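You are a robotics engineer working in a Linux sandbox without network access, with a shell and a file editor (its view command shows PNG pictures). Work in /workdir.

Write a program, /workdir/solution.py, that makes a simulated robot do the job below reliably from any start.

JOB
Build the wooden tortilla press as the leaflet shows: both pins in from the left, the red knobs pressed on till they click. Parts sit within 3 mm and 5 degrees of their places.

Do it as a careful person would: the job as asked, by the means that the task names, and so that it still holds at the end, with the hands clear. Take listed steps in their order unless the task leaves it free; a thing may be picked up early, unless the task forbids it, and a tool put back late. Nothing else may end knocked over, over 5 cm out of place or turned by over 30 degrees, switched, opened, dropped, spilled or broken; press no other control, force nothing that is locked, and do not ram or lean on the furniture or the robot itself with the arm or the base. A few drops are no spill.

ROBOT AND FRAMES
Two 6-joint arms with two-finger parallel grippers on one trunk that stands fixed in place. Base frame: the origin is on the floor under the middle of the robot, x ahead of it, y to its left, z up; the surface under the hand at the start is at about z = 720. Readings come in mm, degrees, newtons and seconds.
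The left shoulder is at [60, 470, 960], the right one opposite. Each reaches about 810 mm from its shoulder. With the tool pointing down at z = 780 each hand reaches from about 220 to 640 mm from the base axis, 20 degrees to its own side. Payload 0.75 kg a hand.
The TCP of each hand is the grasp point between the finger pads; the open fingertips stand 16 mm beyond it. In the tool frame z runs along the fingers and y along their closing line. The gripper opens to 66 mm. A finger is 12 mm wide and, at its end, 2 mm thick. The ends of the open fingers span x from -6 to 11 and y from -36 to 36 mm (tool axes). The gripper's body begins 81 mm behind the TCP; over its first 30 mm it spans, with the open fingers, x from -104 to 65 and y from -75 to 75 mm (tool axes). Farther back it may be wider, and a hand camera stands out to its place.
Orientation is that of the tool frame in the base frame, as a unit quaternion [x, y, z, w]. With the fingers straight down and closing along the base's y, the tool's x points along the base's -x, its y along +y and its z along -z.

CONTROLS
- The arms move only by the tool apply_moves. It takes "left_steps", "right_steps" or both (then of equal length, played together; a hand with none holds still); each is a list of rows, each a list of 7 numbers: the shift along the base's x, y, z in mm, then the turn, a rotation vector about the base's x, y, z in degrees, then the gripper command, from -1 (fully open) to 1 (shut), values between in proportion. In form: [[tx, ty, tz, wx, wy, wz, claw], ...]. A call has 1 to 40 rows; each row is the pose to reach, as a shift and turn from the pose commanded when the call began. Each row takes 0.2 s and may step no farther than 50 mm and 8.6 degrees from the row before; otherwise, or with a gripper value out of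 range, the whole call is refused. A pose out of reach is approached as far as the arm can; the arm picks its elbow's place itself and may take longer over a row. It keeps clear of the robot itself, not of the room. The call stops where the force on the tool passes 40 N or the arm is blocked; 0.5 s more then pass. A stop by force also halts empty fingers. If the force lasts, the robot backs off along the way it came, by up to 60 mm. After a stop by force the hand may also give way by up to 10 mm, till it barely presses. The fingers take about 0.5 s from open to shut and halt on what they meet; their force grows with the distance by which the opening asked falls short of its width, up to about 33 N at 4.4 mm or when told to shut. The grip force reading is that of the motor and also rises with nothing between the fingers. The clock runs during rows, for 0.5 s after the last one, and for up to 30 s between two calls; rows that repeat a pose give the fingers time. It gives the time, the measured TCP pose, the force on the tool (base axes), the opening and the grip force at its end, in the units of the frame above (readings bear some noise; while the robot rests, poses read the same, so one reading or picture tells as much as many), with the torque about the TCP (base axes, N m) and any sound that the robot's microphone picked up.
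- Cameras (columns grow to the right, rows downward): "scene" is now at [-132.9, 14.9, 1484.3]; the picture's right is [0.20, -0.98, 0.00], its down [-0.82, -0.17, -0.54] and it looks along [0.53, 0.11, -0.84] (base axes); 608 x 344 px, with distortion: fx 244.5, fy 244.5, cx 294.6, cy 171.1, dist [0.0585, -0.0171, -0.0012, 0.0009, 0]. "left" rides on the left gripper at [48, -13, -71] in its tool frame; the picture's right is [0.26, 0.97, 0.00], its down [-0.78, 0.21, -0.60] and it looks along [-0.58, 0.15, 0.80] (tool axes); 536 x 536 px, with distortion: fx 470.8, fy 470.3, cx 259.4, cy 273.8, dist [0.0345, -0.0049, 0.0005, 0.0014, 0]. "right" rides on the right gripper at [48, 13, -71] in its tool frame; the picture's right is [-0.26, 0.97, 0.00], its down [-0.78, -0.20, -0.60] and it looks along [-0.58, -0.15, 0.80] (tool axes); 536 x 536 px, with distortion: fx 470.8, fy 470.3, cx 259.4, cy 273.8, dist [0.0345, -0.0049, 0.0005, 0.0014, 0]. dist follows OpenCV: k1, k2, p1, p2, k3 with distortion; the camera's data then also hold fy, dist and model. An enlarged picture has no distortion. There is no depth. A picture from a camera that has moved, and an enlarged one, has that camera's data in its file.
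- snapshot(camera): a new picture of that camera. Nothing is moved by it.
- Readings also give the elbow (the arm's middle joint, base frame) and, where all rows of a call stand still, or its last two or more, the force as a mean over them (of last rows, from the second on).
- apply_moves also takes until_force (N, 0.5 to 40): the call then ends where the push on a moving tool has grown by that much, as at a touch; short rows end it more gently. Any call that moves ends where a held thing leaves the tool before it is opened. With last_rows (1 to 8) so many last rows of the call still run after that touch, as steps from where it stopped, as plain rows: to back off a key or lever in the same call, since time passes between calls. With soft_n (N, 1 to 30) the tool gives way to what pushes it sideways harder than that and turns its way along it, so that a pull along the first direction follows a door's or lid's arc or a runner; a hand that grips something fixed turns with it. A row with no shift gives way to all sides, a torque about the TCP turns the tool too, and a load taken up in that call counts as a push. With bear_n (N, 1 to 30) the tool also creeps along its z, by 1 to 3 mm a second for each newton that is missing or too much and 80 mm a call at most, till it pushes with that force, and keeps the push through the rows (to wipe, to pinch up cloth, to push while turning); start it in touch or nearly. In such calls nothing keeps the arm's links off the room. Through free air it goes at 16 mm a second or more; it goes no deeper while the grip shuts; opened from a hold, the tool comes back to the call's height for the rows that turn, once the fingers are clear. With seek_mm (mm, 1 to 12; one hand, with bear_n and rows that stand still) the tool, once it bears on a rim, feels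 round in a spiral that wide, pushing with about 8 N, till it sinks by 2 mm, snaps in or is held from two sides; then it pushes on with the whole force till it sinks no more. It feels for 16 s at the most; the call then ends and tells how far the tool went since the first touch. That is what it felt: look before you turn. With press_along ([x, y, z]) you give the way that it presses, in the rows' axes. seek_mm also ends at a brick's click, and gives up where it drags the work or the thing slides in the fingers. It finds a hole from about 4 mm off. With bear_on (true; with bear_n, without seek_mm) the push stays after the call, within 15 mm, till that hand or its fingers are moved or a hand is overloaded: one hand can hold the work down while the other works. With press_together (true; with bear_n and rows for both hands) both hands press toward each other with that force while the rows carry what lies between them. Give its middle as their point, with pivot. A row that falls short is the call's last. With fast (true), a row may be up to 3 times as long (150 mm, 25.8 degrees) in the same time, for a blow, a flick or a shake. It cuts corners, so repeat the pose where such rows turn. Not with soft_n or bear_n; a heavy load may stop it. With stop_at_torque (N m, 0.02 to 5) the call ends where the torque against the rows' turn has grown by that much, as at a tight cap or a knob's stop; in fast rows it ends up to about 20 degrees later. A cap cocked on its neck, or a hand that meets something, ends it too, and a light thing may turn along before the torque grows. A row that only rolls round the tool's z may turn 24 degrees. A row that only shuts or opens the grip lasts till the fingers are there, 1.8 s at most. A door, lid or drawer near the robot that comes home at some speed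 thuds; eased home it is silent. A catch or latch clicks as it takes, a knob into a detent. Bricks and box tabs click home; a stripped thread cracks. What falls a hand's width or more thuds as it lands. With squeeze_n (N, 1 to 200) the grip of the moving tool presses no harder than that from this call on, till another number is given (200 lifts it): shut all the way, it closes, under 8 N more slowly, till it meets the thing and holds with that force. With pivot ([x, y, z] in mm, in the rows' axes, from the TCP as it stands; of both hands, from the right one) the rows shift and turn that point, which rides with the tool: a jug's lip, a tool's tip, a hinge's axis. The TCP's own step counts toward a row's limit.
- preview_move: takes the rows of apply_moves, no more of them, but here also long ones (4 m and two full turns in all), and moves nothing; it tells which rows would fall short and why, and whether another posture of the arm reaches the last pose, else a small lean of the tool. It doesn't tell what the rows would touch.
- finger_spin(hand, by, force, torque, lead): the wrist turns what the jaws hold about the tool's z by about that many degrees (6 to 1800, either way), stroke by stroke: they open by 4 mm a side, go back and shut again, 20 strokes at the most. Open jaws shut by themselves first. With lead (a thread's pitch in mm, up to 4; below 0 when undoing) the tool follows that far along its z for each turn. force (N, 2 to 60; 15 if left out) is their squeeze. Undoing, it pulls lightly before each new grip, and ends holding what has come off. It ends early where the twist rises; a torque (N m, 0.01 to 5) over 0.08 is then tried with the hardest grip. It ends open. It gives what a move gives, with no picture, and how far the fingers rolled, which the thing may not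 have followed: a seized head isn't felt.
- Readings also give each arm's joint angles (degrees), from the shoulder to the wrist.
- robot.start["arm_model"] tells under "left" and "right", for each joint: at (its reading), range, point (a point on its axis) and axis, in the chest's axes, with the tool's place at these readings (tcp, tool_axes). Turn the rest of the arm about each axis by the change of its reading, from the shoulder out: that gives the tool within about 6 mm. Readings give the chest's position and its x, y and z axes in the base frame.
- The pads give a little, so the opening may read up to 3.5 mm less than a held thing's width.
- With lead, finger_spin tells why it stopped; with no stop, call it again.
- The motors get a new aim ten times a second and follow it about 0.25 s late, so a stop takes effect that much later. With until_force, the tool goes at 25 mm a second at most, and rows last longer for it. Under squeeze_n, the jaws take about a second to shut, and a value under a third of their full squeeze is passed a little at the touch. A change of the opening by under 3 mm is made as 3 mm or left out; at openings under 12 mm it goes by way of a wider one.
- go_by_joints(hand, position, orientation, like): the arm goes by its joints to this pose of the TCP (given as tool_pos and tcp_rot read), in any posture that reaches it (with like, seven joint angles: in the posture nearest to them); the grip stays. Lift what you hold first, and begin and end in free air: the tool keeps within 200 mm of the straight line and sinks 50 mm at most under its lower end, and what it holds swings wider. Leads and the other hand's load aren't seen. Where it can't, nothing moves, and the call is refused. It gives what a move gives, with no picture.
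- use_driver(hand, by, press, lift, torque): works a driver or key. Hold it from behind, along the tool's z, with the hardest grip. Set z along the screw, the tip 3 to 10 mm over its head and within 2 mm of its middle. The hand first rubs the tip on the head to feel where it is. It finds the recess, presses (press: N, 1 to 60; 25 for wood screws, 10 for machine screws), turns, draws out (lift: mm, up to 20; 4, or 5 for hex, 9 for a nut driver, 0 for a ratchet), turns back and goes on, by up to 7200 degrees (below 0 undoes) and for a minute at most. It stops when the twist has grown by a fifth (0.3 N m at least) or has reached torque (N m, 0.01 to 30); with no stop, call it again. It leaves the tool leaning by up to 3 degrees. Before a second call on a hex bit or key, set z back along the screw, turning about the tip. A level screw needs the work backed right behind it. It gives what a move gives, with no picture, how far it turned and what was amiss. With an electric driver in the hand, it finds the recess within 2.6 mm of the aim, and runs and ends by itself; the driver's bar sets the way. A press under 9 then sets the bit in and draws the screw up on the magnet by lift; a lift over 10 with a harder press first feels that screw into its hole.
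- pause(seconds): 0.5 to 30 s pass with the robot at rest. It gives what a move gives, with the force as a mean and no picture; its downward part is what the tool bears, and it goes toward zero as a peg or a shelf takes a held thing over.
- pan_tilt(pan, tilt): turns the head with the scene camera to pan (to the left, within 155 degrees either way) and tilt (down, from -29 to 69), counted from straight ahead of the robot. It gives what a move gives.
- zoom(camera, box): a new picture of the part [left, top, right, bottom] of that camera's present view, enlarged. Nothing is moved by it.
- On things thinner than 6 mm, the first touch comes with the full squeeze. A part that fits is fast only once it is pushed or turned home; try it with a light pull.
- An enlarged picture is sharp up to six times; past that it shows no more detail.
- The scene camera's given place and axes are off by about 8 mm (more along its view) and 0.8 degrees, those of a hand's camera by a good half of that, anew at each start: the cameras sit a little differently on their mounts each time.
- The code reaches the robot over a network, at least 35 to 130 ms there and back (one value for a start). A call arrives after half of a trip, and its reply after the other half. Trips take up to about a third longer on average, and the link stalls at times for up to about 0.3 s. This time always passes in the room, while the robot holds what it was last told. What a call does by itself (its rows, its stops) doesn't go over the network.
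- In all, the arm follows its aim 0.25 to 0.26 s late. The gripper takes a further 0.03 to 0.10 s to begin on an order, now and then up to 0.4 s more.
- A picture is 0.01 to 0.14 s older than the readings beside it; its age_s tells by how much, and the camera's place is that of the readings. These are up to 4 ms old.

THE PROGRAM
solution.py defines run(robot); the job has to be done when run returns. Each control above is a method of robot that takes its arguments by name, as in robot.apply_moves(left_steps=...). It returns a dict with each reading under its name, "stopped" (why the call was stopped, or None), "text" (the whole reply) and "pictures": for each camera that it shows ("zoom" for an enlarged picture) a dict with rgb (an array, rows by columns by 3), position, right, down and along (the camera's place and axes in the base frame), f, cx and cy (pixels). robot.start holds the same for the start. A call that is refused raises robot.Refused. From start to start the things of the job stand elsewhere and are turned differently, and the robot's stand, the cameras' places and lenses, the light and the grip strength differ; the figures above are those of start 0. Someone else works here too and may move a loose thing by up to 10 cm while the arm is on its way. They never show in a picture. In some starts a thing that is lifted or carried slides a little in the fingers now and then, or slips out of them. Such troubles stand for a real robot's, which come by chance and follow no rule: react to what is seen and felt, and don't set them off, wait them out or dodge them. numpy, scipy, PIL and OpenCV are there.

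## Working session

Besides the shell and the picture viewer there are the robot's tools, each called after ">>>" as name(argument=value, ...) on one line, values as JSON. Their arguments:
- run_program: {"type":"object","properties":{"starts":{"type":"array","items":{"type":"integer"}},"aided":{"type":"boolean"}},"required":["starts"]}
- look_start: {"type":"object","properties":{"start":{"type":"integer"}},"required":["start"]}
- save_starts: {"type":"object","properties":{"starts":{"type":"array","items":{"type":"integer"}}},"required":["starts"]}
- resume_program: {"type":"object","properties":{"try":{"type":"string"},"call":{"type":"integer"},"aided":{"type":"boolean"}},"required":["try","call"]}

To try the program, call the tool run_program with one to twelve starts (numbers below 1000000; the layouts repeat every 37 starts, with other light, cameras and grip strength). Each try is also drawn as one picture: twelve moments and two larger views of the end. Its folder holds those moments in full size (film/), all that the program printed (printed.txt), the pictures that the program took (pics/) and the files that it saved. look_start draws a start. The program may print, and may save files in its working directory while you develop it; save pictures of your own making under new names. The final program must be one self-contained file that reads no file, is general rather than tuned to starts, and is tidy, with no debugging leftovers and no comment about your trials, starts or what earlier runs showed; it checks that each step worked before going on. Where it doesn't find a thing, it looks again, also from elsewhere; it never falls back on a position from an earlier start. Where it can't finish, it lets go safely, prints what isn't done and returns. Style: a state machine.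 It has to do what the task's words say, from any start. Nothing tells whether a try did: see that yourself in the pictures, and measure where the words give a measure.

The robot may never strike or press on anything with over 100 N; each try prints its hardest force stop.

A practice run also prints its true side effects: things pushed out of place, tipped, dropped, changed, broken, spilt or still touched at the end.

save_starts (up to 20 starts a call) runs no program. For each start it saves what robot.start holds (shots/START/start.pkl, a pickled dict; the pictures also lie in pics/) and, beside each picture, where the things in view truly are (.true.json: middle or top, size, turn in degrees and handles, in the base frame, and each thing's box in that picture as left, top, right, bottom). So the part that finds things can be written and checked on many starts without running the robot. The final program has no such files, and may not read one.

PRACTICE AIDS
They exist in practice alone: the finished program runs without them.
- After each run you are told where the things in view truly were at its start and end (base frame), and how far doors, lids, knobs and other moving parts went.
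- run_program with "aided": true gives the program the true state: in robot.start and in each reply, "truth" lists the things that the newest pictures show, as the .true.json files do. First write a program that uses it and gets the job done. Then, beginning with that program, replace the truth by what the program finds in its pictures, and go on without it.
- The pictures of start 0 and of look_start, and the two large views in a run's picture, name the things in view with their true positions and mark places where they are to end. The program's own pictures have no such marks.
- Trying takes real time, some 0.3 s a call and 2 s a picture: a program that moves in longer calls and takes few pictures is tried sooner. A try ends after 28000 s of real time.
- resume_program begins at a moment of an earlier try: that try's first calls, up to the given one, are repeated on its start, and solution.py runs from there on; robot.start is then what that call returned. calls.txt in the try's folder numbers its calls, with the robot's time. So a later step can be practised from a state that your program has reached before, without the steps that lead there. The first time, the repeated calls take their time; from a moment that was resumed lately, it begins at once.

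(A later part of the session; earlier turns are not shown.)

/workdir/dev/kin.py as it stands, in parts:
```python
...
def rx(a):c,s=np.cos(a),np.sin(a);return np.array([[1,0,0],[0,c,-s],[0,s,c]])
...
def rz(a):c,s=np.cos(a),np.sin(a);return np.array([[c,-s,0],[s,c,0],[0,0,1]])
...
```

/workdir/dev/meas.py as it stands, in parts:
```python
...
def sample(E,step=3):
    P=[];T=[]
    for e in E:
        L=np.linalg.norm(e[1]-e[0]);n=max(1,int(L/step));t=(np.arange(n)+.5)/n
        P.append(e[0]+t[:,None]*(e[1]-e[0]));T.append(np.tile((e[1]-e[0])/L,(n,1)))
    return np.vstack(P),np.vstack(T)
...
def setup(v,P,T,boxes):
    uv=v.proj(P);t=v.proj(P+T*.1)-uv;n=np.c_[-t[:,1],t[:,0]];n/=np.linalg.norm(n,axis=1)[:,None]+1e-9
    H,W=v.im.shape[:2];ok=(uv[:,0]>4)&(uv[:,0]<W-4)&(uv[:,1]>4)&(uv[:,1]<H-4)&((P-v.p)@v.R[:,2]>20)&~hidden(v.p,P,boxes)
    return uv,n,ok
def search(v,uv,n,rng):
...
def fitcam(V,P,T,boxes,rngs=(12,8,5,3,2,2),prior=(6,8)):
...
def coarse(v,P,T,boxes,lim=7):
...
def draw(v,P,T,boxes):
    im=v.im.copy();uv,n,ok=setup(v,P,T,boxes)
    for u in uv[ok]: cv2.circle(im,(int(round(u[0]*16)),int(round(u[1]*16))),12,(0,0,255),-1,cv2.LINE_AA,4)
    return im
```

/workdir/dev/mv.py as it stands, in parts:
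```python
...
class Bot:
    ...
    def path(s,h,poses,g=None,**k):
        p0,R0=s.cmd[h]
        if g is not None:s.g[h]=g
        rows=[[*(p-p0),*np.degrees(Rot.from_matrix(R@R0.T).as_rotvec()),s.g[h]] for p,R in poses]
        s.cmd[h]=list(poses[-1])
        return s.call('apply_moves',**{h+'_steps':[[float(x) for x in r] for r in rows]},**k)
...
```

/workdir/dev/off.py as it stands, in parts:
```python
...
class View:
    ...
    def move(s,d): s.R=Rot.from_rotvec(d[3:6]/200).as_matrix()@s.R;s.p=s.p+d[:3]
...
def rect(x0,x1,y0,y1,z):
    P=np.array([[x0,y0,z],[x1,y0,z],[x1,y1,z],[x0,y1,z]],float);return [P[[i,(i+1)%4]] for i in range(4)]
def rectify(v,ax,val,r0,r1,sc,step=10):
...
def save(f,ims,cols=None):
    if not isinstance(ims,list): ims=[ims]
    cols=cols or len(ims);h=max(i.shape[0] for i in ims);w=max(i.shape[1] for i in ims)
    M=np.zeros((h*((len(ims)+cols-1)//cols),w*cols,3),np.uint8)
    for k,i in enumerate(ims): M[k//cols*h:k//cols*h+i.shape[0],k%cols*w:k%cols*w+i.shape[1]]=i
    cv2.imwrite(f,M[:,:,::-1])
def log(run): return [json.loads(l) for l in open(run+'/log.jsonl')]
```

View /workdir/m.png

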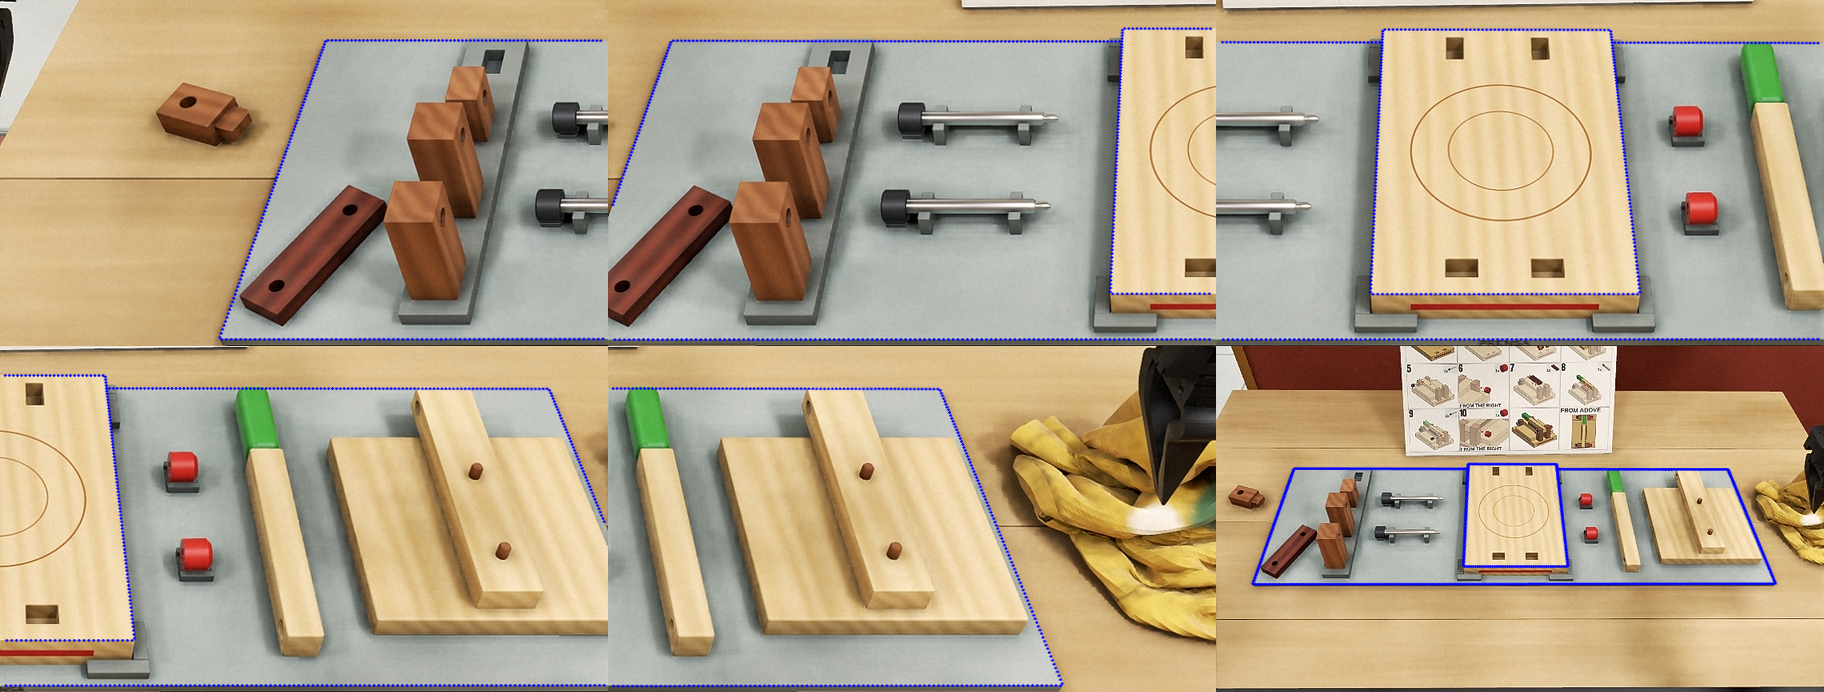

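View /workdir/m2.png

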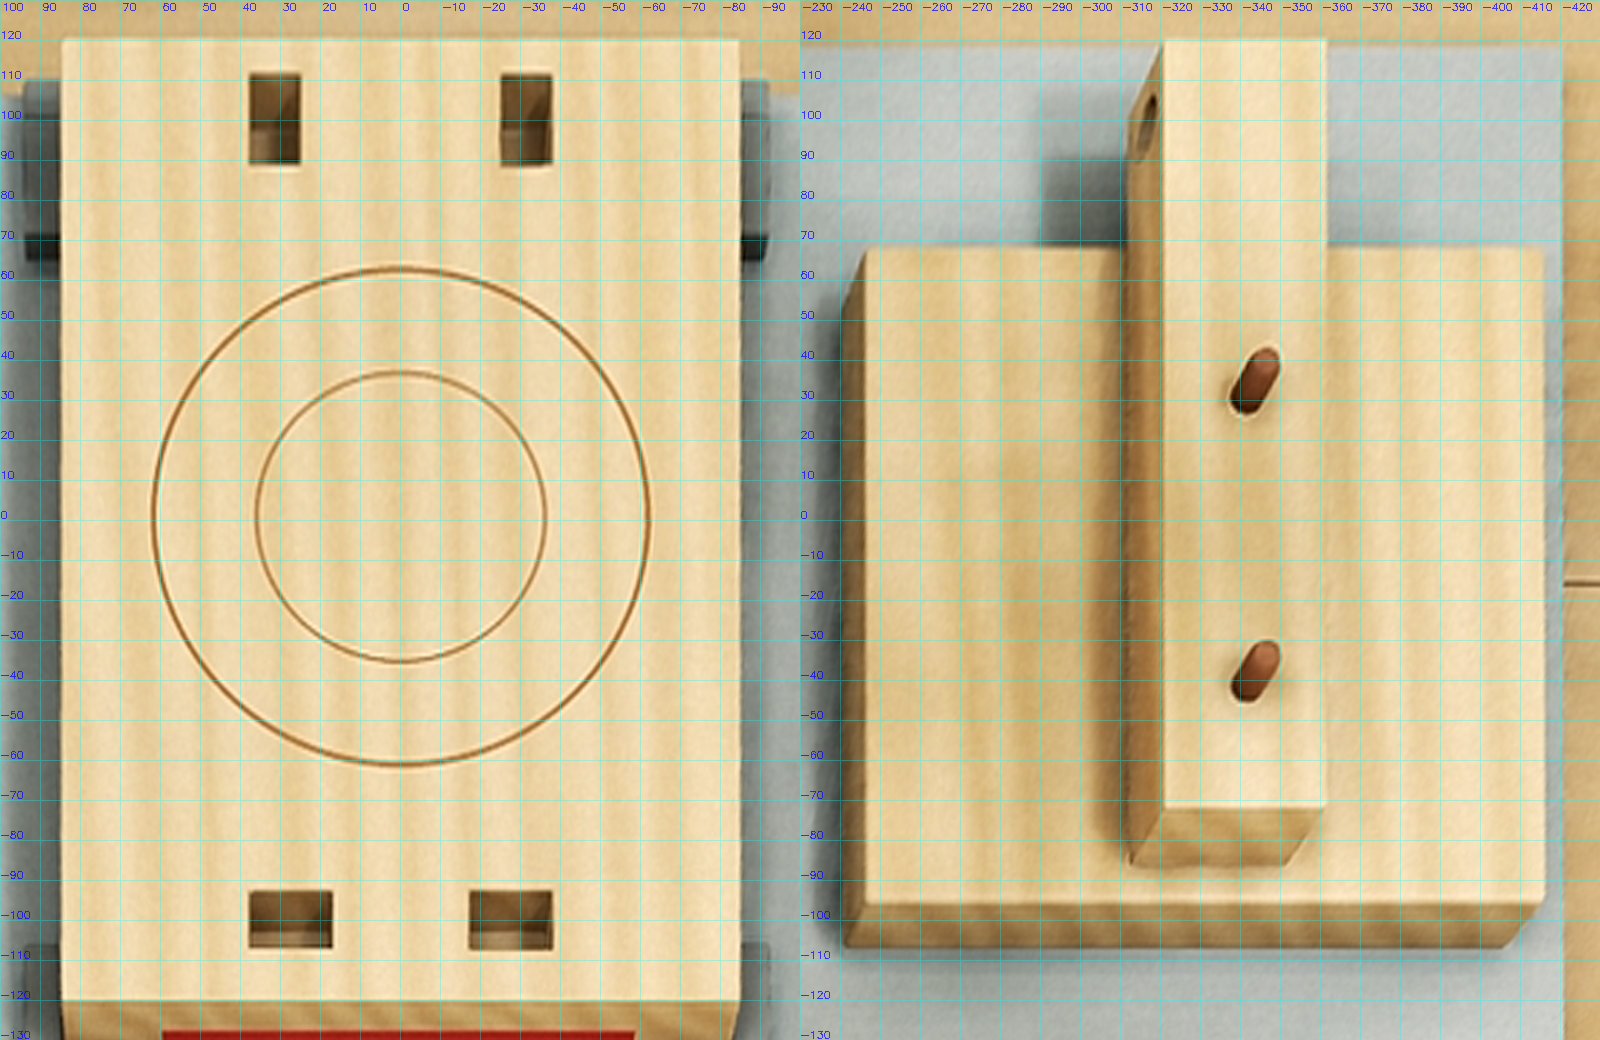

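```bash
cd /workdir; cat > dev/s12.py <<'E'
from meas import *
O=np.array([535,-40,0.])
def load(k):
    v=View('/workdir/runs/006_start12/pics/%03d_zoom.png'%k);v.p=v.p-O;v.p0=v.p.copy();return v
V=[load(k) for k in range(6,12)]
B=[((-135,-430,720),(135,430,729)),((-120,-85,729),(120,85,757))]
E=rect(-135,135,-430,430,729)+rect(-120,120,-85,85,757)
for s in(1,-1): E+=rect(88.5,111.5,25*s,38*s,757)+rect(-107.5,-92.5,17*s,38*s,757)
P,T=sample(E)
coarse(V[-1],P,T,B,2);fitcam(V[-1:],P,T,B)
for v in V: v.R=V[-1].R.copy();v.p=V[-1].p.copy()
fitcam(V,P,T,B,(5,3,2,2))
E
python3 - <<'E'
import sys;sys.path.insert(0,'dev')
from s12 import *
save('m.png',[rectify(V[0],2,741,(-135,140),(260,330),4),rectify(V[1],2,745,(-70,70),(110,250),4)[:,:],rectify(V[2],2,743,(-135,140),(-220,-60),4)])
M=cv2.imread('m.png');cv2.imwrite('m.png',np.hstack([M[:,:280],M[:,640:1200],M[:,1280:]]))
E
```

```text
(no output)
```

View /workdir/m.png

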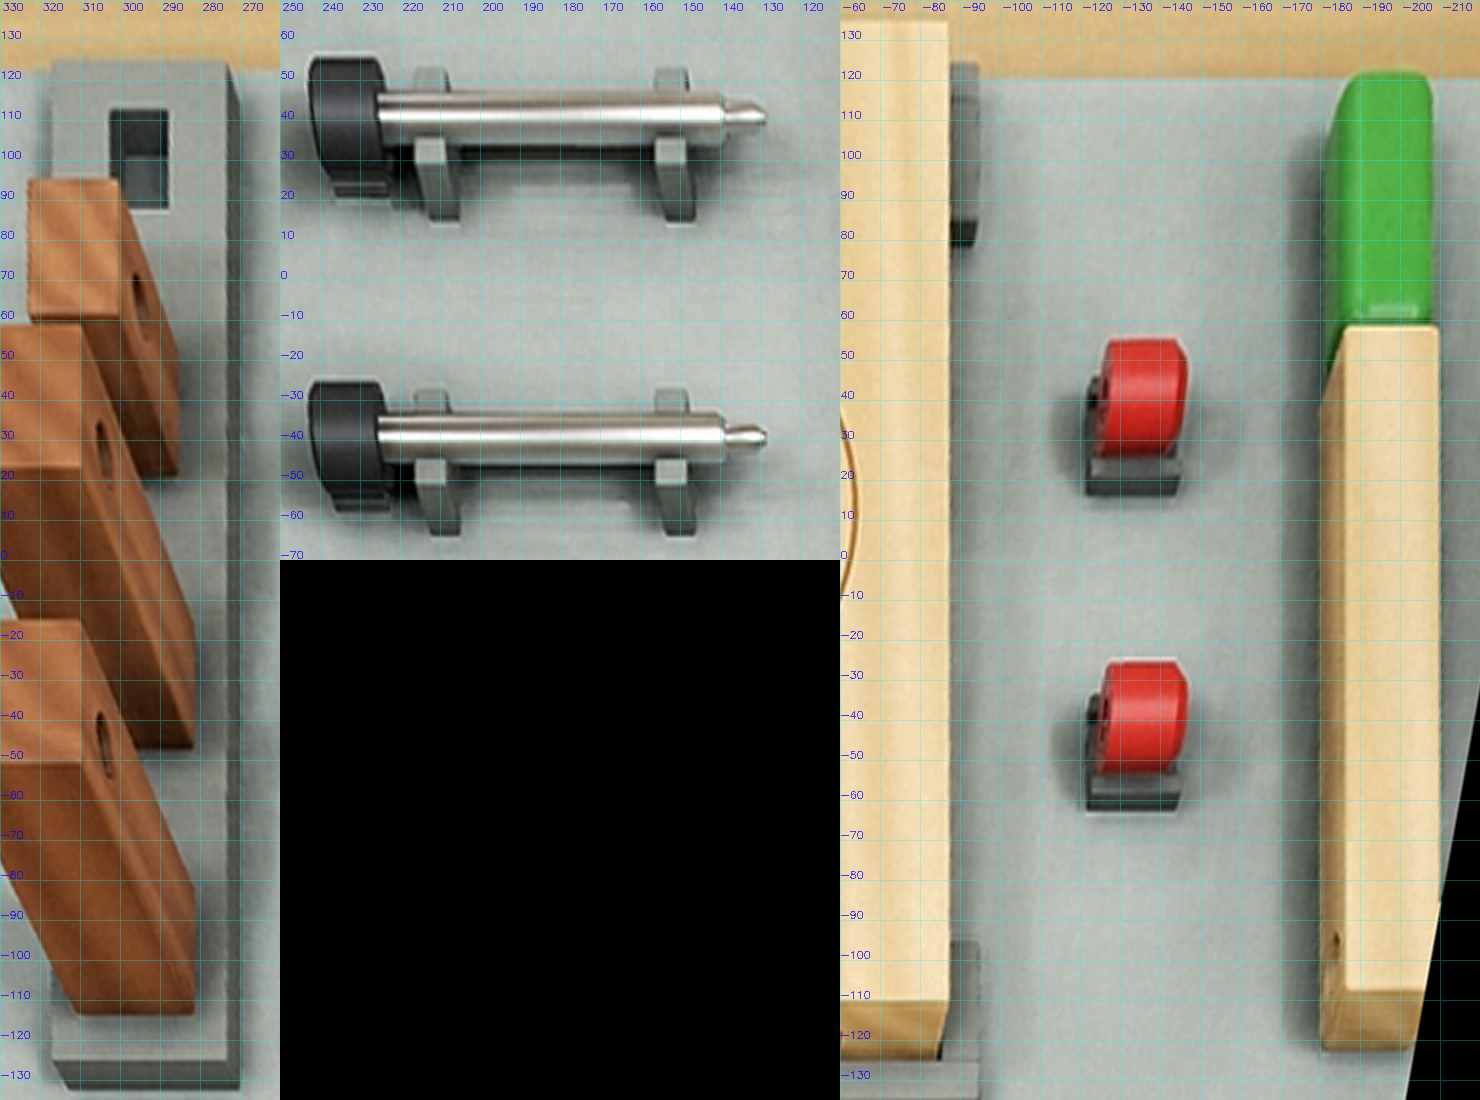

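```bash
cd /workdir; cat > dev/shape.py <<'E'
import numpy as np
EYE=np.eye(3)
class Shape:
    "edge samples (axis point, tangent, two face normals, rounding radius) and convex solids"
    def __init__(s): s.rows=[];s.solids=[];s.step=2.5
    def line(s,a,b,n1=(0,0,0),n2=(0,0,0),r=0.,n=None):
        a,b=np.array(a,float),np.array(b,float);L=np.linalg.norm(b-a)
        n=n or max(2,int(round(L/max(s.step,L/40)*1.0123)))
        for t in (np.arange(n)+.5)/n: s.rows.append([*(a+t*(b-a)),*((b-a)/L),*n1,*n2,r])
    def box(s,lo,hi,r=0.,solid=True,skip=()):
        lo,hi=np.array(lo,float),np.array(hi,float)
        for a in range(3):
            b,c=(a+1)%3,(a+2)%3
            for u in(-1,1):
                for v in(-1,1):
                    if (b,u) in skip or (c,v) in skip: continue
                    p=np.zeros((2,3));p[:,b]=hi[b]-r if u>0 else lo[b]+r;p[:,c]=hi[c]-r if v>0 else lo[c]+r;p[:,a]=lo[a]+1,hi[a]-1
                    s.line(*p,EYE[b]*u,EYE[c]*v,r)
        if solid:s.solids.append((np.vstack([EYE,-EYE]),np.r_[hi,-lo]-.1-.45*r))
    def rect(s,ax,lo,hi,at,sign=1):
        b,c=(ax+1)%3,(ax+2)%3;P=np.zeros((4,3));P[:,ax]=at;P[:,b]=lo[0],hi[0],hi[0],lo[0];P[:,c]=lo[1],lo[1],hi[1],hi[1]
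        for i in range(4): s.line(P[i],P[(i+1)%4],EYE[ax]*sign,EYE[ax]*sign)
    def ring(s,ax,c,r,sign=1,n=20,rim=False):
        b,d=EYE[(ax+1)%3],EYE[(ax+2)%3]
        for t in (np.arange(n)+.5)*2*np.pi/n:
            o=b*np.cos(t)+d*np.sin(t);s.rows.append([*(np.array(c)+r*o),*np.cross(EYE[ax],o),*(EYE[ax]*sign),*(o if rim else EYE[ax]*sign),0])
    def cyl(s,ax,c,r,a,b,rims=(1,1)):
        c=np.array(c,float);p,q=c+EYE[ax]*a,c+EYE[ax]*b
        s.line(p,q,r=r);s.line(q,p,r=r)
        if rims[0]:s.ring(ax,p,r,-1,rim=True)
        if rims[1]:s.ring(ax,q,r,1,rim=True)
        t=np.arange(12)*np.pi/6;N=np.vstack([np.outer(np.cos(t),EYE[(ax+1)%3])+np.outer(np.sin(t),EYE[(ax+2)%3]),EYE[ax],-EYE[ax]])
        s.solids.append((N,N@c+np.r_[np.full(12,.95*r),b-.1,-a-.1]))
    def done(s):
        A=np.array(s.rows);s.P,s.T,s.N1,s.N2,s.r=A[:,:3],A[:,3:6],A[:,6:9],A[:,9:12],A[:,12];return s
    def contour(s,eye):
        d=eye-s.P;d/=np.linalg.norm(d,axis=1)[:,None];f1,f2=(d*s.N1).sum(1),(d*s.N2).sum(1)
        m=np.cross(s.T,d);m/=np.linalg.norm(m,axis=1)[:,None]+1e-9;out=s.N1+s.N2;rnd=~out.any(1)
        m*=np.where((m*out).sum(1)<0,-1,1)[:,None]
        inner=(f1>0)&(f2>0);m[inner]=out[inner]*.707
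        return s.P+m*s.r[:,None],rnd|(np.maximum(f1,f2)>.08)
def blocked(eye,P,solids):
    out=np.zeros(len(P),bool)
    for N,b in solids:
        num=b-P@N.T;den=(eye-P)@N.T;den[np.abs(den)<1e-9]=1e-9;t=num/den
        out|=np.where(den>0,t,1).min(1).clip(max=1)>np.where(den<0,t,0).max(1).clip(min=0)
    return out
D=dict(rb=1.,bh=44,bhz=27,bhr=5.5,tl=14,tx=11,ty=6,ph=80,phz=64,phr=5.5,ptx=7,pty=10,
  lx0=-97.5,lx1=67.5,lz=16,rx0=-87.5,rx1=97.5,rz=38,rw=20,lhx=86,lhz=27,lhr=6,pg0=-56,pg1=16,pgr=4,pgz=48,rl=1,
  vx=50,vhx=-100,vhr=6,gw=12,gr=4,rv=1,bx=36,bhr2=5,rr=1,hr=11,hl=14,sr=5,sl=86,tr=3,tpl=93,kr=11,kl=16,kc=19,kcr=8.5,khr=3.5,
  c1=62,c2=36,cz=757.3,st=60,sz0=742,sz1=749,bz=741,bx0=120.5,bx1=128,by0=85.5,by1=93,bxl=90,byl=55,rkz=741,rkx=125,rky=22)
def models(D):
    globals().update(D);M={}
    s=M['board']=Shape();s.box((-135,-430,720),(135,430,729),skip=[(2,-1)])
    s.box((-rkx,295-rky,729),(rkx,295+rky,rkz),skip=[(2,-1)])
    for a in(1,-1):
        for b in(1,-1):
            for X,Y in(((bx0,bx1),(byl,by1)),((bxl,bx1),(by0,by1))):
                X=sorted(a*np.array(X));Y=sorted(b*np.array(Y));s.box((X[0],Y[0],729),(X[1],Y[1],bz),skip=[(2,-1)])
    s=M['base']=Shape();s.box((-120,-85,729),(120,85,757),skip=[(2,-1)])
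    for k in(1,-1): s.rect(2,(88.5,31.5*k-6.5),(111.5,31.5*k+6.5),757);s.rect(2,(-107.5,27.5*k-10.5),(-92.5,27.5*k+10.5),757)
    s.rect(0,(-st,sz0),(st,sz1),-120.2,-1)
    for n,w,h,hz,hr_,a,b in(('block',11,bh,bhz,bhr,tx,ty),('post',15,ph,phz,phr,ptx,pty)):
        s=M[n]=Shape();s.box((-16,-w,0),(16,w,h),rb);s.box((-a,-b,-tl+1.5),(a,b,0),skip=[(2,1),(2,-1)]);s.rect(2,(1.5-a,1.5-b),(a-1.5,b-1.5),-tl,-1)
        for k in(1,-1):s.ring(1,(0,k*w,hz),hr_,k)
    s=M['lid']=Shape();s.box((lx0,-85,0),(lx1,85,lz),rl);s.box((rx0,-rw,lz),(rx1,rw,rz),rl)
    for k in(1,-1):s.ring(1,(lhx,k*rw,lhz),lhr,k)
    for x in(pg0,pg1):s.cyl(2,(x,0,0),pgr,rz,pgz-1,(1,0))
    s=M['lever']=Shape();s.box((-115,-12,-12),(vx,12,12),rv);s.box((vx,-gw,-gw),(115,gw,gw),gr,skip=[(0,-1)])
    for k in(1,-1):s.ring(1,(vhx,k*12,0),vhr,k)
    s=M['bar']=Shape();s.box((-52,-16,-7),(52,16,7),rr)
    for k in(1,-1):
        for x in(-bx,bx):s.ring(2,(x,0,7*k),bhr2,k)
    s=M['pin']=Shape();s.cyl(1,(0,0,0),hr,0,hl);s.cyl(1,(0,0,0),sr,-sl,0,(0,0));s.cyl(1,(0,0,0),tr,-tpl,-sl,(0,0))
    s=M['knob']=Shape();s.cyl(1,(0,0,0),kr,-kl,0,(0,1));s.ring(1,(0,-kc,0),kcr,-1);s.ring(1,(0,0,0),khr,1)
    return {k:s.done() for k,s in M.items()}
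E
cat > dev/ba.py <<'E'
from meas import *
import shape as S
def mat(p,rv=(0,0,0)): return (np.array(p,float),Rot.from_rotvec(np.radians(rv)).as_matrix())
def fingers(v):
    im=cv2.GaussianBlur(v.im,(0,0),1.5).max(2)<62
    im=cv2.morphologyEx(im.astype(np.uint8),cv2.MORPH_OPEN,np.ones((13,13),np.uint8));n,l,st,_=cv2.connectedComponentsWithStats(im);m=np.zeros_like(im)
    for i in range(1,n):
        if (st[i,0]==0 or st[i,0]+st[i,2]==im.shape[1]) and st[i,4]>1500: cv2.fillConvexPoly(m,cv2.convexHull(cv2.findNonZero((l==i).astype(np.uint8))),1)
    return cv2.dilate(m,np.ones((15,15),np.uint8))>0
def points(v,M,objs,only=None):
    out=[]
    for k,(m,(p,R)) in objs.items():
        if only and k not in only: continue
        X,ok=M[m].contour(R.T@(v.p-p));X=X@R.T+p;T=M[m].T@R.T
        uv,n,o=setup(v,X,T,[]);ok&=o
        if hasattr(v,'mask'): i=np.where(ok)[0];ok[i]=~v.mask[uv[i,1].astype(int),uv[i,0].astype(int)]
        for m2,(p2,R2) in objs.values():
            i=np.where(ok)[0];ok[i]=~S.blocked(R2.T@(v.p-p2),(X[i]-p2)@R2,M[m2].solids)
        i=np.where(ok)[0]
        if len(i):out.append((k,i,X[i],T[i],uv[i],n[i]))
    return out
def allpts(v,M,objs,only=None):
    o=points(v,M,objs,only)
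    if not o: return np.zeros((0,3)),np.zeros((0,3))
    return np.vstack([x[2] for x in o]),np.vstack([x[3] for x in o])
def overlay(v,M,objs): return draw(v,*allpts(v,M,objs),[])
def layout(extra):
    o={'board':('board',mat([0,0,0])),'base':('base',mat([0,0,0])),'lid':('lid',mat([0.5,-330,729])),'lever':('lever',mat([1,-195,741])),
       'pin0':('pin',mat([40,226,745])),'pin1':('pin',mat([-40,226,745])),'knob0':('knob',mat([40,-126,743])),'knob1':('knob',mat([-40,-126,743]))}
    o.update(extra);return o
def load(run,O):
    L={d['n']:d for d in log(run)};G={};out=[]
    mv=0;k=0
    files=sorted(glob.glob(run+'/pics/*.png'))[3:];calls=[d for d in L.values() if d['name'] in('snapshot','zoom')]
    assert len(files)==len(calls)
    for f,d in zip(files,calls):
        v=View(f);v.key=(d['args']['camera'],tuple(v.p.round(0)));v.p=v.p-O;v.p0=v.p.copy();v.cam=d['args']['camera'];v.d=d
        if v.cam!='scene':v.mask=fingers(v)
        if out and out[-1][0].cam==v.cam and np.linalg.norm(out[-1][0].p-v.p)<.6: out[-1].append(v)
        else: out.append([v])
    return out
def locate(g,M,objs,lim=7):
    v=g[0] if g[0].cam!='scene' else min([x for x in g if 'zoom' in x.name],key=lambda x:x.K[0,0])
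    P,T=allpts(v,M,objs)
    if len(P)<30: return None
    coarse(v,P,T,[],lim if v.cam!='scene' else 2)
    for r in(14,10,7,5,3,2,2): res=fitcam([v],*allpts(v,M,objs),[],(r,))
    for x in g:x.p=v.p.copy();x.R=v.R.copy()
    return res
E
cat > t1.py <<'E'
import sys;sys.path.insert(0,'dev')
from ba import *
import pickle
M=S.models(S.D)
R=[]
for run,O,ex in (('runs/005_start1',[585,10,0],{'b0':('block',mat([147,242,734],[0,0,85])),'b1':('block',mat([34,295,743])),'p0':('post',mat([-34,295,743])),'p1':('post',mat([-93,254,743],[0,0,160])),'bar':('bar',mat([29,426,736],[0,0,-14]))}),
  ('runs/006_start12',[535,-40,0],{'b0':('block',(np.array([54+15*.225,493-15*.974,731]),rz(np.radians(13))@rx(-np.pi/2))),'b1':('block',mat([34,295,743])),'p0':('post',mat([-34,295,743])),'p1':('post',mat([-100,295,743])),'bar':('bar',mat([-73,382,736],[0,0,153]))})):
    objs=layout(ex);G=load(run,np.array(O));ims=[]
    for g in G:
        if not any('zoom' in x.name for x in g) and g[0].cam=='scene':continue
        res=locate(g,M,objs);v=g[0];g[0].res=res
        print(v.name[-13:],v.cam,res,v.p-v.p0,np.degrees(Rot.from_matrix(v.R@v.R0.T).as_rotvec()))
        if v.cam!='scene':ims.append(cv2.resize(overlay(v,M,objs),(320,320),interpolation=cv2.INTER_AREA))
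    save('m%d.png'%len(R),ims,6);R.append((run,O,objs,G))
pickle.dump(R,open('R.pkl','wb'))
E
time python3 t1.py
```

```text
/003_left.png left (np.int64(466), 488, np.float64(0.31033233460907544)) [-4.6  -0.73  7.21] [-0.82 -0.14 -2.73]
/006_left.png left (np.int64(408), 450, np.float64(0.29382553012835744)) [-5.66 -0.51  6.33] [-0.35 -0.1  -2.67]
/008_left.png left (np.int64(240), 297, np.float64(0.47242000270446677)) [-4.34  2.12  0.68] [-1.21 -0.54 -2.92]
/010_left.png left (np.int64(131), 139, np.float64(0.13050900696900064)) [-6.49  2.37  5.3 ] [ 0.55 -0.68 -2.11]
/013_left.png left (np.int64(123), 136, np.float64(0.340327089809361)) [-13.01  -1.72  -2.15] [ 0.25 -2.47  0.37]
/015_left.png left (np.int64(183), 198, np.float64(0.23431223500351894)) [ 4.87 -0.67 -1.85] [-0.74 -2.23 -1.67]
/017_left.png left (np.int64(123), 139, np.float64(0.44622846666229204)) [ 1.9  13.35 16.46] [-0.58  1.9  -4.61]
/020_left.png left (np.int64(241), 313, np.float64(0.4429724758374548)) [-1.08  5.09 -0.65] [-1.09 -1.12 -2.86]
/022_left.png left (np.int64(89), 104, np.float64(0.223379149056773)) [ 5.2  49.42  9.49] [-17.     1.43  -2.64]
/024_left.png left (np.int64(346), 365, np.float64(0.188358701034861)) [-5.07 -0.83  5.78] [-0.84 -0.55 -2.82]
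027_right.png right (np.int64(242), 248, np.float64(0.14428524437370155)) [ 1.16  2.59 -4.51] [-0.26 -0.95  1.55]
029_right.png right (np.int64(255), 266, np.float64(0.23880261271114844)) [ 0.23  1.31 -5.71] [ 0.76 -1.24  1.62]
032_right.png right (np.int64(217), 224, np.float64(0.2742827079609642)) [ 1.5   4.32 -3.38] [-0.01 -0.95  1.74]
034_right.png right (np.int64(118), 123, np.float64(0.15683174549782125)) [ 3.1   3.15 -1.12] [ 0.27 -0.46  1.94]
036_right.png right (np.int64(306), 321, np.float64(0.21035143956797792)) [ 0.42  4.21 -2.78] [ 0.42 -0.74  1.52]
039_right.png right (np.int64(125), 133, np.float64(0.19611977460611812)) [ 3.39  4.88 -1.65] [ 0.3  -0.92  1.59]
041_right.png right (np.int64(387), 426, np.float64(0.2333794971958429)) [-0.39  4.5  -0.94] [-0.46 -1.11  0.94]
043_right.png right (np.int64(665), 720, np.float64(0.3907710847881695)) [-1.09  3.08 -2.02] [-0.03 -1.02  1.18]
046_right.png right (np.int64(99), 103, np.float64(0.07477396180895778)) [-3.32 -2.75 -0.2 ] [ 0.51 -0.92  2.18]
048_right.png right (np.int64(290), 313, np.float64(0.2748083005136538)) [-0.78  2.83 -2.66] [-0.49 -0.92  1.11]
051_right.png right (np.int64(99), 103, np.float64(0.14358069504545307)) [-1.17  2.32 -3.97] [-0.19 -1.4   1.65]
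053_right.png right (np.int64(257), 264, np.float64(0.12682702551259342)) [ 1.21  2.16 -3.13] [-0.29 -0.83  1.52]
/054_zoom.png scene (np.int64(575), 645, np.float64(0.2107555890340766)) [12.02  4.63 -2.22] [0.4  0.05 0.23]
005_scene.png scene (np.int64(1844), 2122, np.float64(0.2404350785074738)) [-4.9  -4.44  2.81] [-0.49  0.54 -0.27]
/013_zoom.png left (np.int64(44), 45, np.float64(0.2331061812336081)) [ 10.48 -10.37   7.87] [1.71 5.42 5.13]
/017_zoom.png left (np.int64(44), 48, np.float64(0.24258901733889854)) [  0.78  -7.67 -13.72] [-1.3  -0.57 -1.17]
/020_zoom.png left (np.int64(41), 44, np.float64(0.21878663731900283)) [-20.56  25.99   6.46] [-8.45 -7.59 -1.11]
/025_zoom.png left (np.int64(78), 87, np.float64(0.4175450656842337)) [-4.64 -9.5  -6.31] [ 7.55 -4.51 -0.22]
/029_zoom.png left (np.int64(190), 223, np.float64(0.37666996955014664)) [ -0.69  -2.08 -11.25] [ 3.82 -4.87  2.32]
/032_zoom.png left (np.int64(71), 77, np.float64(0.3633398280991123)) [14.79 -2.87  6.55] [2.11 5.28 0.09]
/035_zoom.png left (np.int64(270), 295, np.float64(0.2535137470063986)) [ 0.16 -0.26  0.75] [ 3.22  1.54 -0.07]
/042_zoom.png right (np.int64(428), 464, np.float64(0.27130543058622736)) [-1.28 -1.12  5.2 ] [-0.3   0.96 -2.42]
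/045_zoom.png right (np.int64(281), 327, np.float64(0.40881722202090426)) [-0.36 -4.87 -0.04] [ 1.22  0.6  -2.06]
/048_zoom.png right (np.int64(776), 947, np.float64(0.4313222631558243)) [ 0.39 -2.92  2.98] [ 0.56  1.43 -2.65]
/052_zoom.png right (np.int64(526), 617, np.float64(0.29682455126118623)) [-0.04 -2.14  6.38] [-0.45  1.23 -2.4 ]
/054_zoom.png right (np.int64(85), 105, np.float64(0.3326390262092958)) [ 1.65 -4.21  1.81] [ 0.95  2.13 -2.31]
059_right.png right (np.int64(630), 744, np.float64(0.3227791437580628)) [ 3.96 -4.26  1.93] [ 0.85  1.99 -1.58]
/060_left.png left (np.int64(271), 295, np.float64(0.3087948117358817)) [ 8.05 -1.34 -3.62] [ 4.41 -0.31  1.71]
/061_zoom.png scene (np.int64(629), 753, np.float64(0.32865044108687913)) [-5.13 -4.29  2.65] [-0.52  0.49 -0.21]
064_right.png right (np.int64(637), 746, np.float64(0.32700383849842707)) [ 4.03 -4.27  2.34] [ 0.81  1.99 -1.52]
/065_left.png left (np.int64(52), 59, np.float64(0.2035569742569311)) [-13.58 -11.64 -11.72] [ 2.59 -4.48  0.45]
/066_zoom.png scene (np.int64(654), 758, np.float64(0.32140254052931044)) [-4.79 -4.48  2.96] [-0.52  0.52 -0.2 ]
068_right.png right (np.int64(648), 752, np.float64(0.34930073612895535)) [ 4.1  -4.46  2.29] [ 0.83  2.02 -1.52]
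/069_zoom.png scene (np.int64(484), 691, np.float64(0.5752991586617308)) [  9.63 -24.76   2.43] [0.22 1.07 0.94]
real	0m35.048s
user	0m33.594s
sys	0m1.641s
```

View /workdir/m0.png

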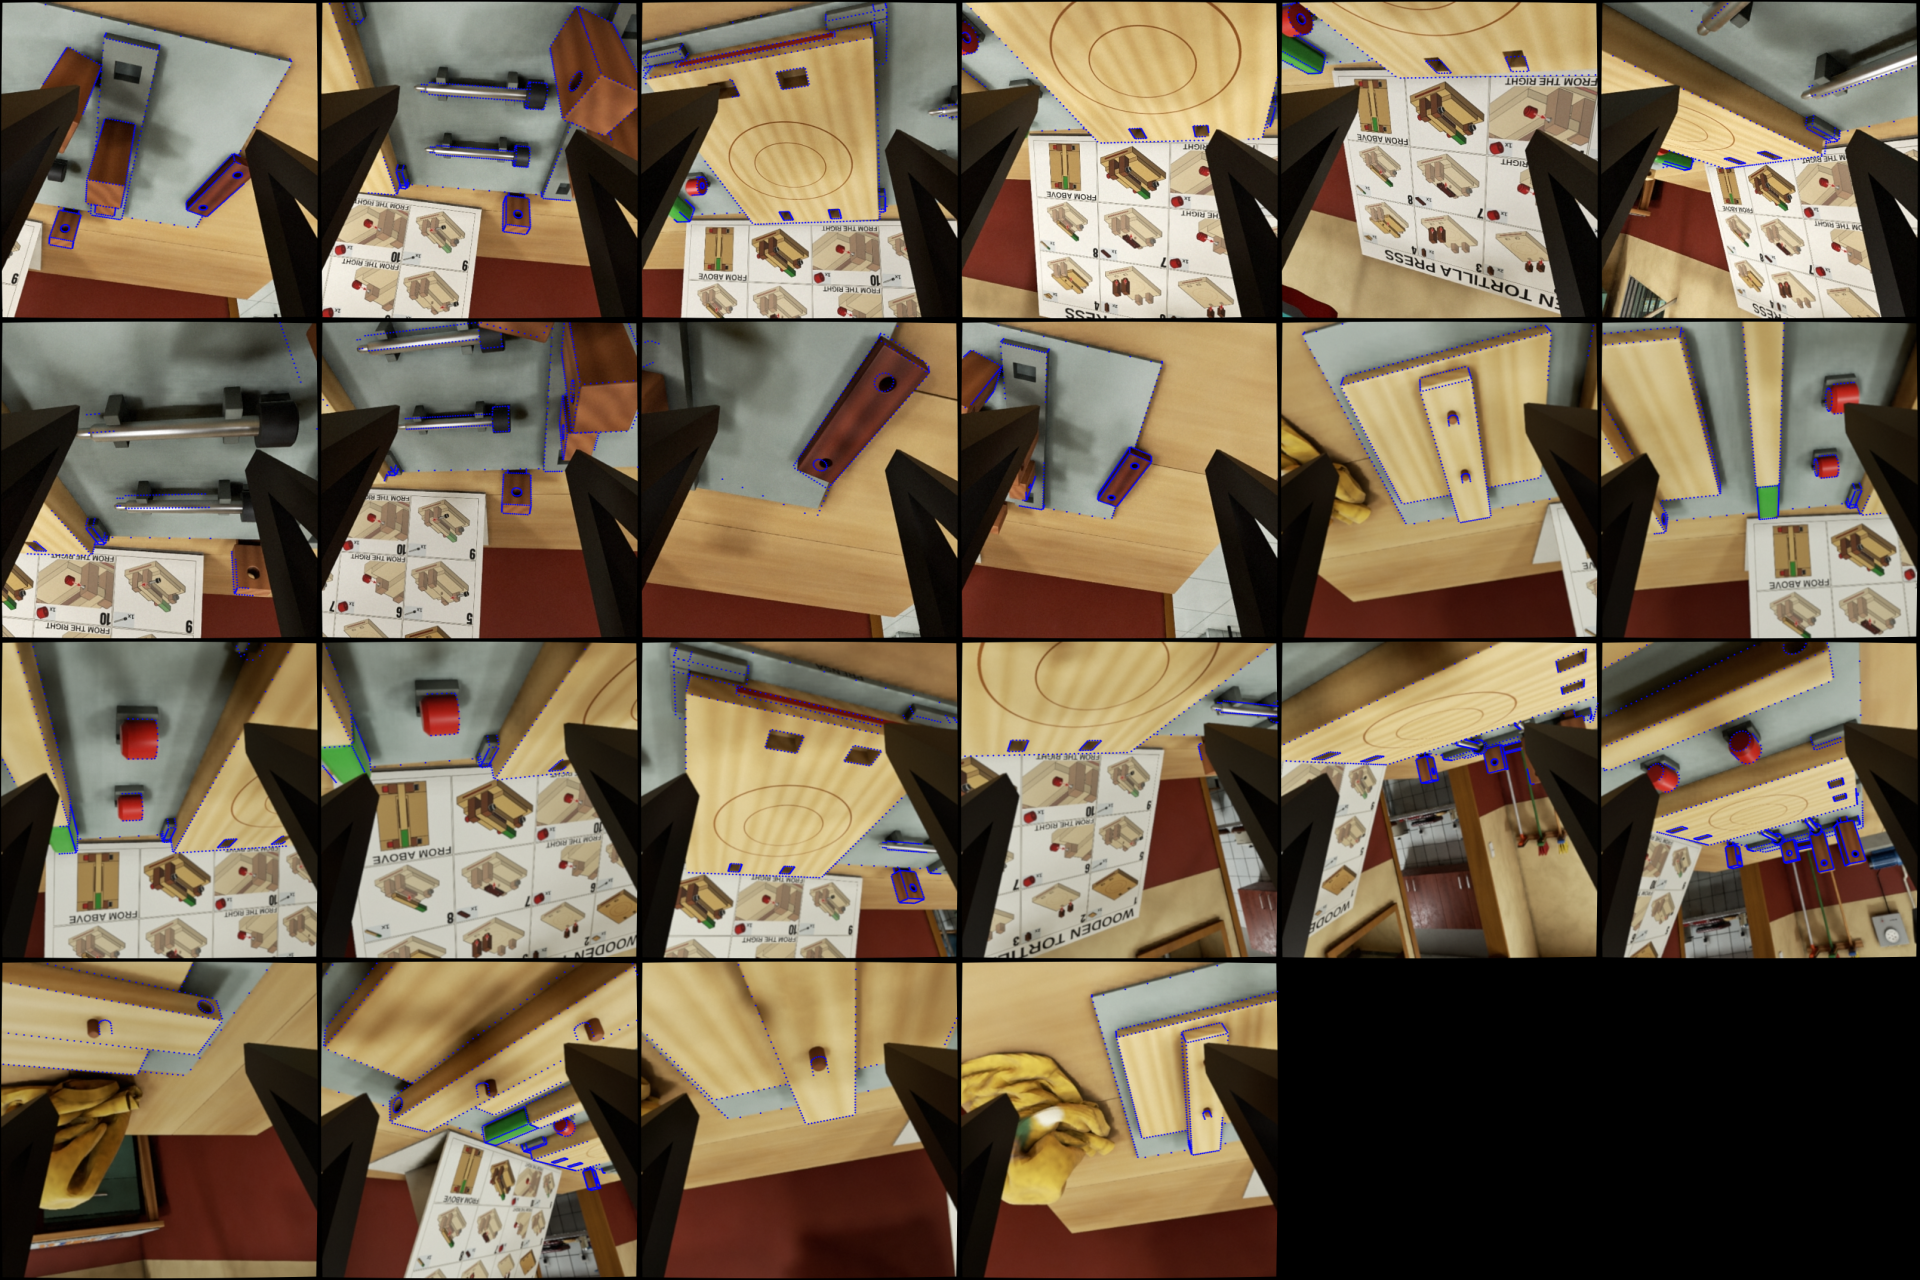

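```bash
cd /workdir; cat >> dev/ba.py <<'E'
import scipy.sparse as sp
def jac(v,X,n):
    c=(X-v.p)@v.R;f=v.K[0,0];g=np.c_[n*f/c[:,2:],-f*(n*c[:,:2]).sum(1)/c[:,2]**2]
    return g@v.R.T
def bundle(R,D,free,rngs,fixed=('board',)):
    for rng in rngs:
        M=S.models(D);Md={}
        for k in free:
            D2=dict(D);D2[k]+=1e-3;Md[k]=S.models(D2)
        idx={};N=len(free)
        for r,(run,O,objs,G) in enumerate(R):
            for k in objs:
                if k not in fixed: idx[r,k]=N;N+=6
            for j,g in enumerate(G): idx[r,j]=N;N+=6
        H=np.zeros((N,N));b=np.zeros(N);tot=[]
        for r,(run,O,objs,G) in enumerate(R):
            for j,g in enumerate(G):
              e_=[]
              for v in g:
                if v.cam=='scene' and v.K[0,0]<900: continue
                for k,i,X,T,uv,n in points(v,M,objs):
                    d,ok,w=search(v,uv,n,rng);m,(p,Ro)=objs[k];i,X,n,d=i[ok],X[ok],n[ok],d[ok]
                    g3=jac(v,X,n);cols=list(range(idx[r,j],idx[r,j]+6));J=[-g3,-np.cross(X-v.p,g3)/200]
                    if k not in fixed: cols+=list(range(idx[r,k],idx[r,k]+6));J+=[g3,np.cross(X-p,g3)/50]
                    eye=Ro.T@(v.p-p);X0=M[m].contour(eye)[0][i]
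                    for c,kk in enumerate(free):
                        dd=Md[kk][m]
                        if dd.P.shape==M[m].P.shape and abs(dd.P-M[m].P).max()+abs(dd.r-M[m].r).max()>0:
                            cols.append(c);J.append((((dd.contour(eye)[0][i]-X0)@Ro.T)*g3).sum(1)[:,None]*1e3)
                    J=np.hstack(J);W=1/(1+(d/(rng/4))**2)**1.5;H[np.ix_(cols,cols)]+=J.T@(J*W[:,None]);b[cols]+=J.T@(W*d);tot.append(d);e_.append(d)
              if e_:g[0].e=np.median(abs(np.concatenate(e_)))
        H+=np.eye(N)*.3
        for (r,k),a in idx.items():
            if isinstance(k,str):
                for t in(3,4): H[a+t,a+t]+=300
                H[a+2,a+2]+=1e4 if R[r][2][k][0] not in('pin','knob') else 0
        x=np.linalg.solve(H,b);sd=np.sqrt(np.diag(np.linalg.inv(H)))*.5
        for c,k in enumerate(free):D[k]+=x[c]
        for (r,k),a in idx.items():
            if isinstance(k,str): m,(p,Ro)=R[r][2][k];R[r][2][k]=(m,(p+x[a:a+3],Rot.from_rotvec(x[a+3:a+6]/50).as_matrix()@Ro))
            else:
                for v in R[r][3][k]:v.move(x[a:a+6])
        print(rng,np.median(abs(np.concatenate(tot))),end='; ')
    print();print(' '.join('%s=%.2f(%.2f)'%(k,D[k],sd[c]) for c,k in enumerate(free)))
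E
cat > t2.py <<'E'
import sys;sys.path.insert(0,'dev')
from ba import *
import pickle
R=pickle.load(open('R.pkl','rb'));D=dict(S.D);D.update(pg0=-60,pg1=12,st=59,sz0=743,sz1=749.5,bx1=130,by1=95,bxl=90,byl=55,bhz=28);M=S.models(D)
for r,(run,O,objs,G) in enumerate(R):
    G[:]=[g for g in G if hasattr(g[0],'res') and not(r==1 and int(g[0].name[-12:-9] if 'right.' not in g[0].name else g[0].name[-13:-10] if 'right' in g[0].name else 0)>56) if g[0].cam!='scene' or True] if False else [g for g in G if hasattr(g[0],'res') and not(r==1 and int(os.path.basename(g[0].name)[:3])>56)]
    ref={'left':['003','029'][r],'right':['027','042'][r]}
    for h in ref:
        v0=[g[0] for g in G if os.path.basename(g[0].name)[:3]==ref[h]][0];dR=v0.R0.T@v0.R;dp=v0.R0.T@(v0.p-v0.p0)
        for g in G:
            v=g[0]
            if v.cam==h and (np.linalg.norm(v.R0.T@(v.p-v.p0)-dp)>9):
                v.R=v.R0@dR;v.p=v.p0+v.R0@dp;print(v.name,locate(g,M,objs,3),v.p-v.p0,np.degrees(Rot.from_matrix(v.R@v.R0.T).as_rotvec()))
free='rb bh bhz bhr tx ty ph phz phr lx1 lz rx0 rx1 rz rw lhx lhz lhr pg0 pg1 pgr pgz rl vx vhx vhr gw gr rv bx bhr2 rr hl hr sr tr kr kl kc kcr khr st sz0 sz1 bz bx0 bx1 by0 by1 bxl byl rkz rkx rky'.split()
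bundle(R,D,free,(12,10,8,8,6,6,4,4,3,3,2,2))
for run,O,objs,G in R:
    for k,(m,(p,Ro)) in objs.items():print(k,p,np.degrees(Rot.from_matrix(Ro).as_rotvec()))
pickle.dump((R,D),open('R2.pkl','wb'));M=S.models(D)
run,O,objs,G=R[1]
save('m.png',[overlay(g[-1],M,objs) for g in G if g[0].cam!='scene'],4)
E
time python3 t2.py
```

```text
runs/005_start1/pics/013_left.png (np.int64(112), 134, np.float64(0.362612482160477)) [-11.8   -0.78  -1.69] [ 0.22 -2.29  0.1 ]
runs/005_start1/pics/015_left.png (np.int64(180), 199, np.float64(0.20082516305531697)) [-4.13  5.72  3.47] [-0.17 -2.29 -1.24]
runs/005_start1/pics/017_left.png (np.int64(99), 113, np.float64(0.49775655824919973)) [-6.71 -3.72 13.1 ] [ 1.77 -0.08 -2.09]
runs/005_start1/pics/020_left.png (np.int64(434), 471, np.float64(0.2682114973673556)) [-5.87  1.19  5.88] [-0.34 -0.59 -2.6 ]
runs/005_start1/pics/022_left.png (np.int64(180), 185, np.float64(0.0753654054638159)) [-3.29  0.45  7.45] [-1.27 -0.24 -2.15]
runs/006_start12/pics/013_zoom.png (np.int64(42), 47, np.float64(0.23620722950490797)) [ -9.27  -2.18 -12.54] [ 0.92 -4.03  2.62]
runs/006_start12/pics/020_zoom.png (np.int64(42), 45, np.float64(0.1393392221238216)) [ 2.58 21.47 26.15] [-8.09  2.08  1.48]
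runs/006_start12/pics/025_zoom.png (np.int64(109), 129, np.float64(0.3602524432993629)) [ -1.53 -21.96  -3.78] [ 7.61 -2.98  2.96]
runs/006_start12/pics/032_zoom.png (np.int64(66), 76, np.float64(0.31642328277213433)) [10.46 -5.33  9.48] [2.87 5.31 1.29]
runs/006_start12/pics/035_zoom.png (np.int64(149), 173, np.float64(0.3473640954729789)) [ 23.69 -18.88  -7.82] [2.45 0.27 4.82]
12 0.9731425894424319; 10 0.5514429062604904; 8 0.45146816596388817; 8 0.39842842891812325; 6 0.35182247310876846; 6 0.33350278437137604; 4 0.30193251371383667; 4 0.29185284674167633; 3 0.24450398981571198; 3 0.2405698448419571; 2 0.19340676069259644; 2 0.19069360196590424; 
rb=1.25(0.03) bh=44.34(0.05) bhz=28.64(0.05) bhr=5.63(0.02) tx=10.82(0.08) ty=5.60(0.07) ph=80.19(0.05) phz=64.86(0.08) phr=5.68(0.04) lx1=66.59(0.05) lz=17.42(0.03) rx0=-89.31(0.03) rx1=97.79(0.06) rz=37.61(0.04) rw=20.07(0.02) lhx=84.14(0.07) lhz=28.19(0.07) lhr=5.45(0.04) pg0=-59.90(0.06) pg1=10.04(0.06) pgr=3.76(0.02) pgz=47.94(0.91) rl=1.70(0.04) vx=49.37(0.06) vhx=-100.86(0.07) vhr=6.11(0.04) gw=11.76(0.04) gr=7.00(0.16) rv=1.88(0.03) bx=34.98(0.04) bhr2=4.59(0.03) rr=1.13(0.04) hl=15.66(0.07) hr=12.44(0.04) sr=3.48(0.01) tr=1.57(0.05) kr=10.69(0.02) kl=15.99(0.91) kc=19.05(0.06) kcr=7.95(0.03) khr=4.18(0.04) st=60.02(0.05) sz0=740.54(0.03) sz1=746.34(0.03) bz=736.82(0.02) bx0=120.98(0.03) bx1=130.81(0.02) by0=86.23(0.03) by1=95.76(0.02) bxl=90.87(0.04) byl=56.07(0.04) rkz=741.11(0.04) rkx=124.99(0.04) rky=21.85(0.02)
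board [0. 0. 0.] [0. 0. 0.]
base [ 0.75  1.21 -0.04] [ 0.1  -0.05  0.02]
lid [   0.76 -330.4   729.05] [ 0.05 -0.32  0.07]
lever [   0.98 -195.18  740.99] [-0.24  0.    0.02]
pin0 [ 40.93 224.51 742.24] [ 0.08 -0.    0.1 ]
pin1 [-40.47 224.28 743.32] [ 0.03 -0.    0.22]
knob0 [  40.24 -126.05  742.87] [ 0.   -0.    0.68]
knob1 [ -39.75 -126.06  743.06] [-0.04 -0.   -0.1 ]
b0 [147.05 242.16 734.  ] [-0.14 -0.11 84.89]
b1 [ 33.97 295.25 743.01] [ 0.2  -0.12  0.35]
p0 [-33.53 295.2  743.  ] [ 0.03 -0.29  0.45]
p1 [-92.63 254.16 743.01] [ -0.22  -0.12 159.8 ]
bar [ 29.25 426.49 736.01] [  0.43  -0.18 -14.54]
board [0. 0. 0.] [0. 0. 0.]
base [ 0.19  2.96 -0.01] [ 0.23 -0.03  0.02]
lid [   0.64 -330.34  729.02] [ 0.07 -0.28  0.07]
lever [   0.91 -195.02  741.03] [ 0.24  0.02 -0.02]
pin0 [ 40.13 224.39 743.15] [ 0.2  -0.   -0.09]
pin1 [-40.25 224.48 742.51] [0.14 0.   0.88]
knob0 [  40.15 -126.02  743.22] [-0.04 -0.01  0.2 ]
knob1 [ -39.88 -125.96  743.3 ] [ 0.04 -0.    0.27]
b0 [ 58.18 479.   731.01] [-89.39  -9.01   8.76]
b1 [ 34.26 295.29 743.01] [ 0.14 -0.05  0.32]
p0 [-33.26 295.45 743.  ] [ 0.21 -0.32 -0.23]
p1 [-99.58 295.34 743.  ] [ 0.14 -0.12  0.01]
bar [-72.59 382.4  735.99] [ -0.2   -0.45 152.61]
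real	0m42.594s
user	0m43.213s
sys	0m0.766s
```

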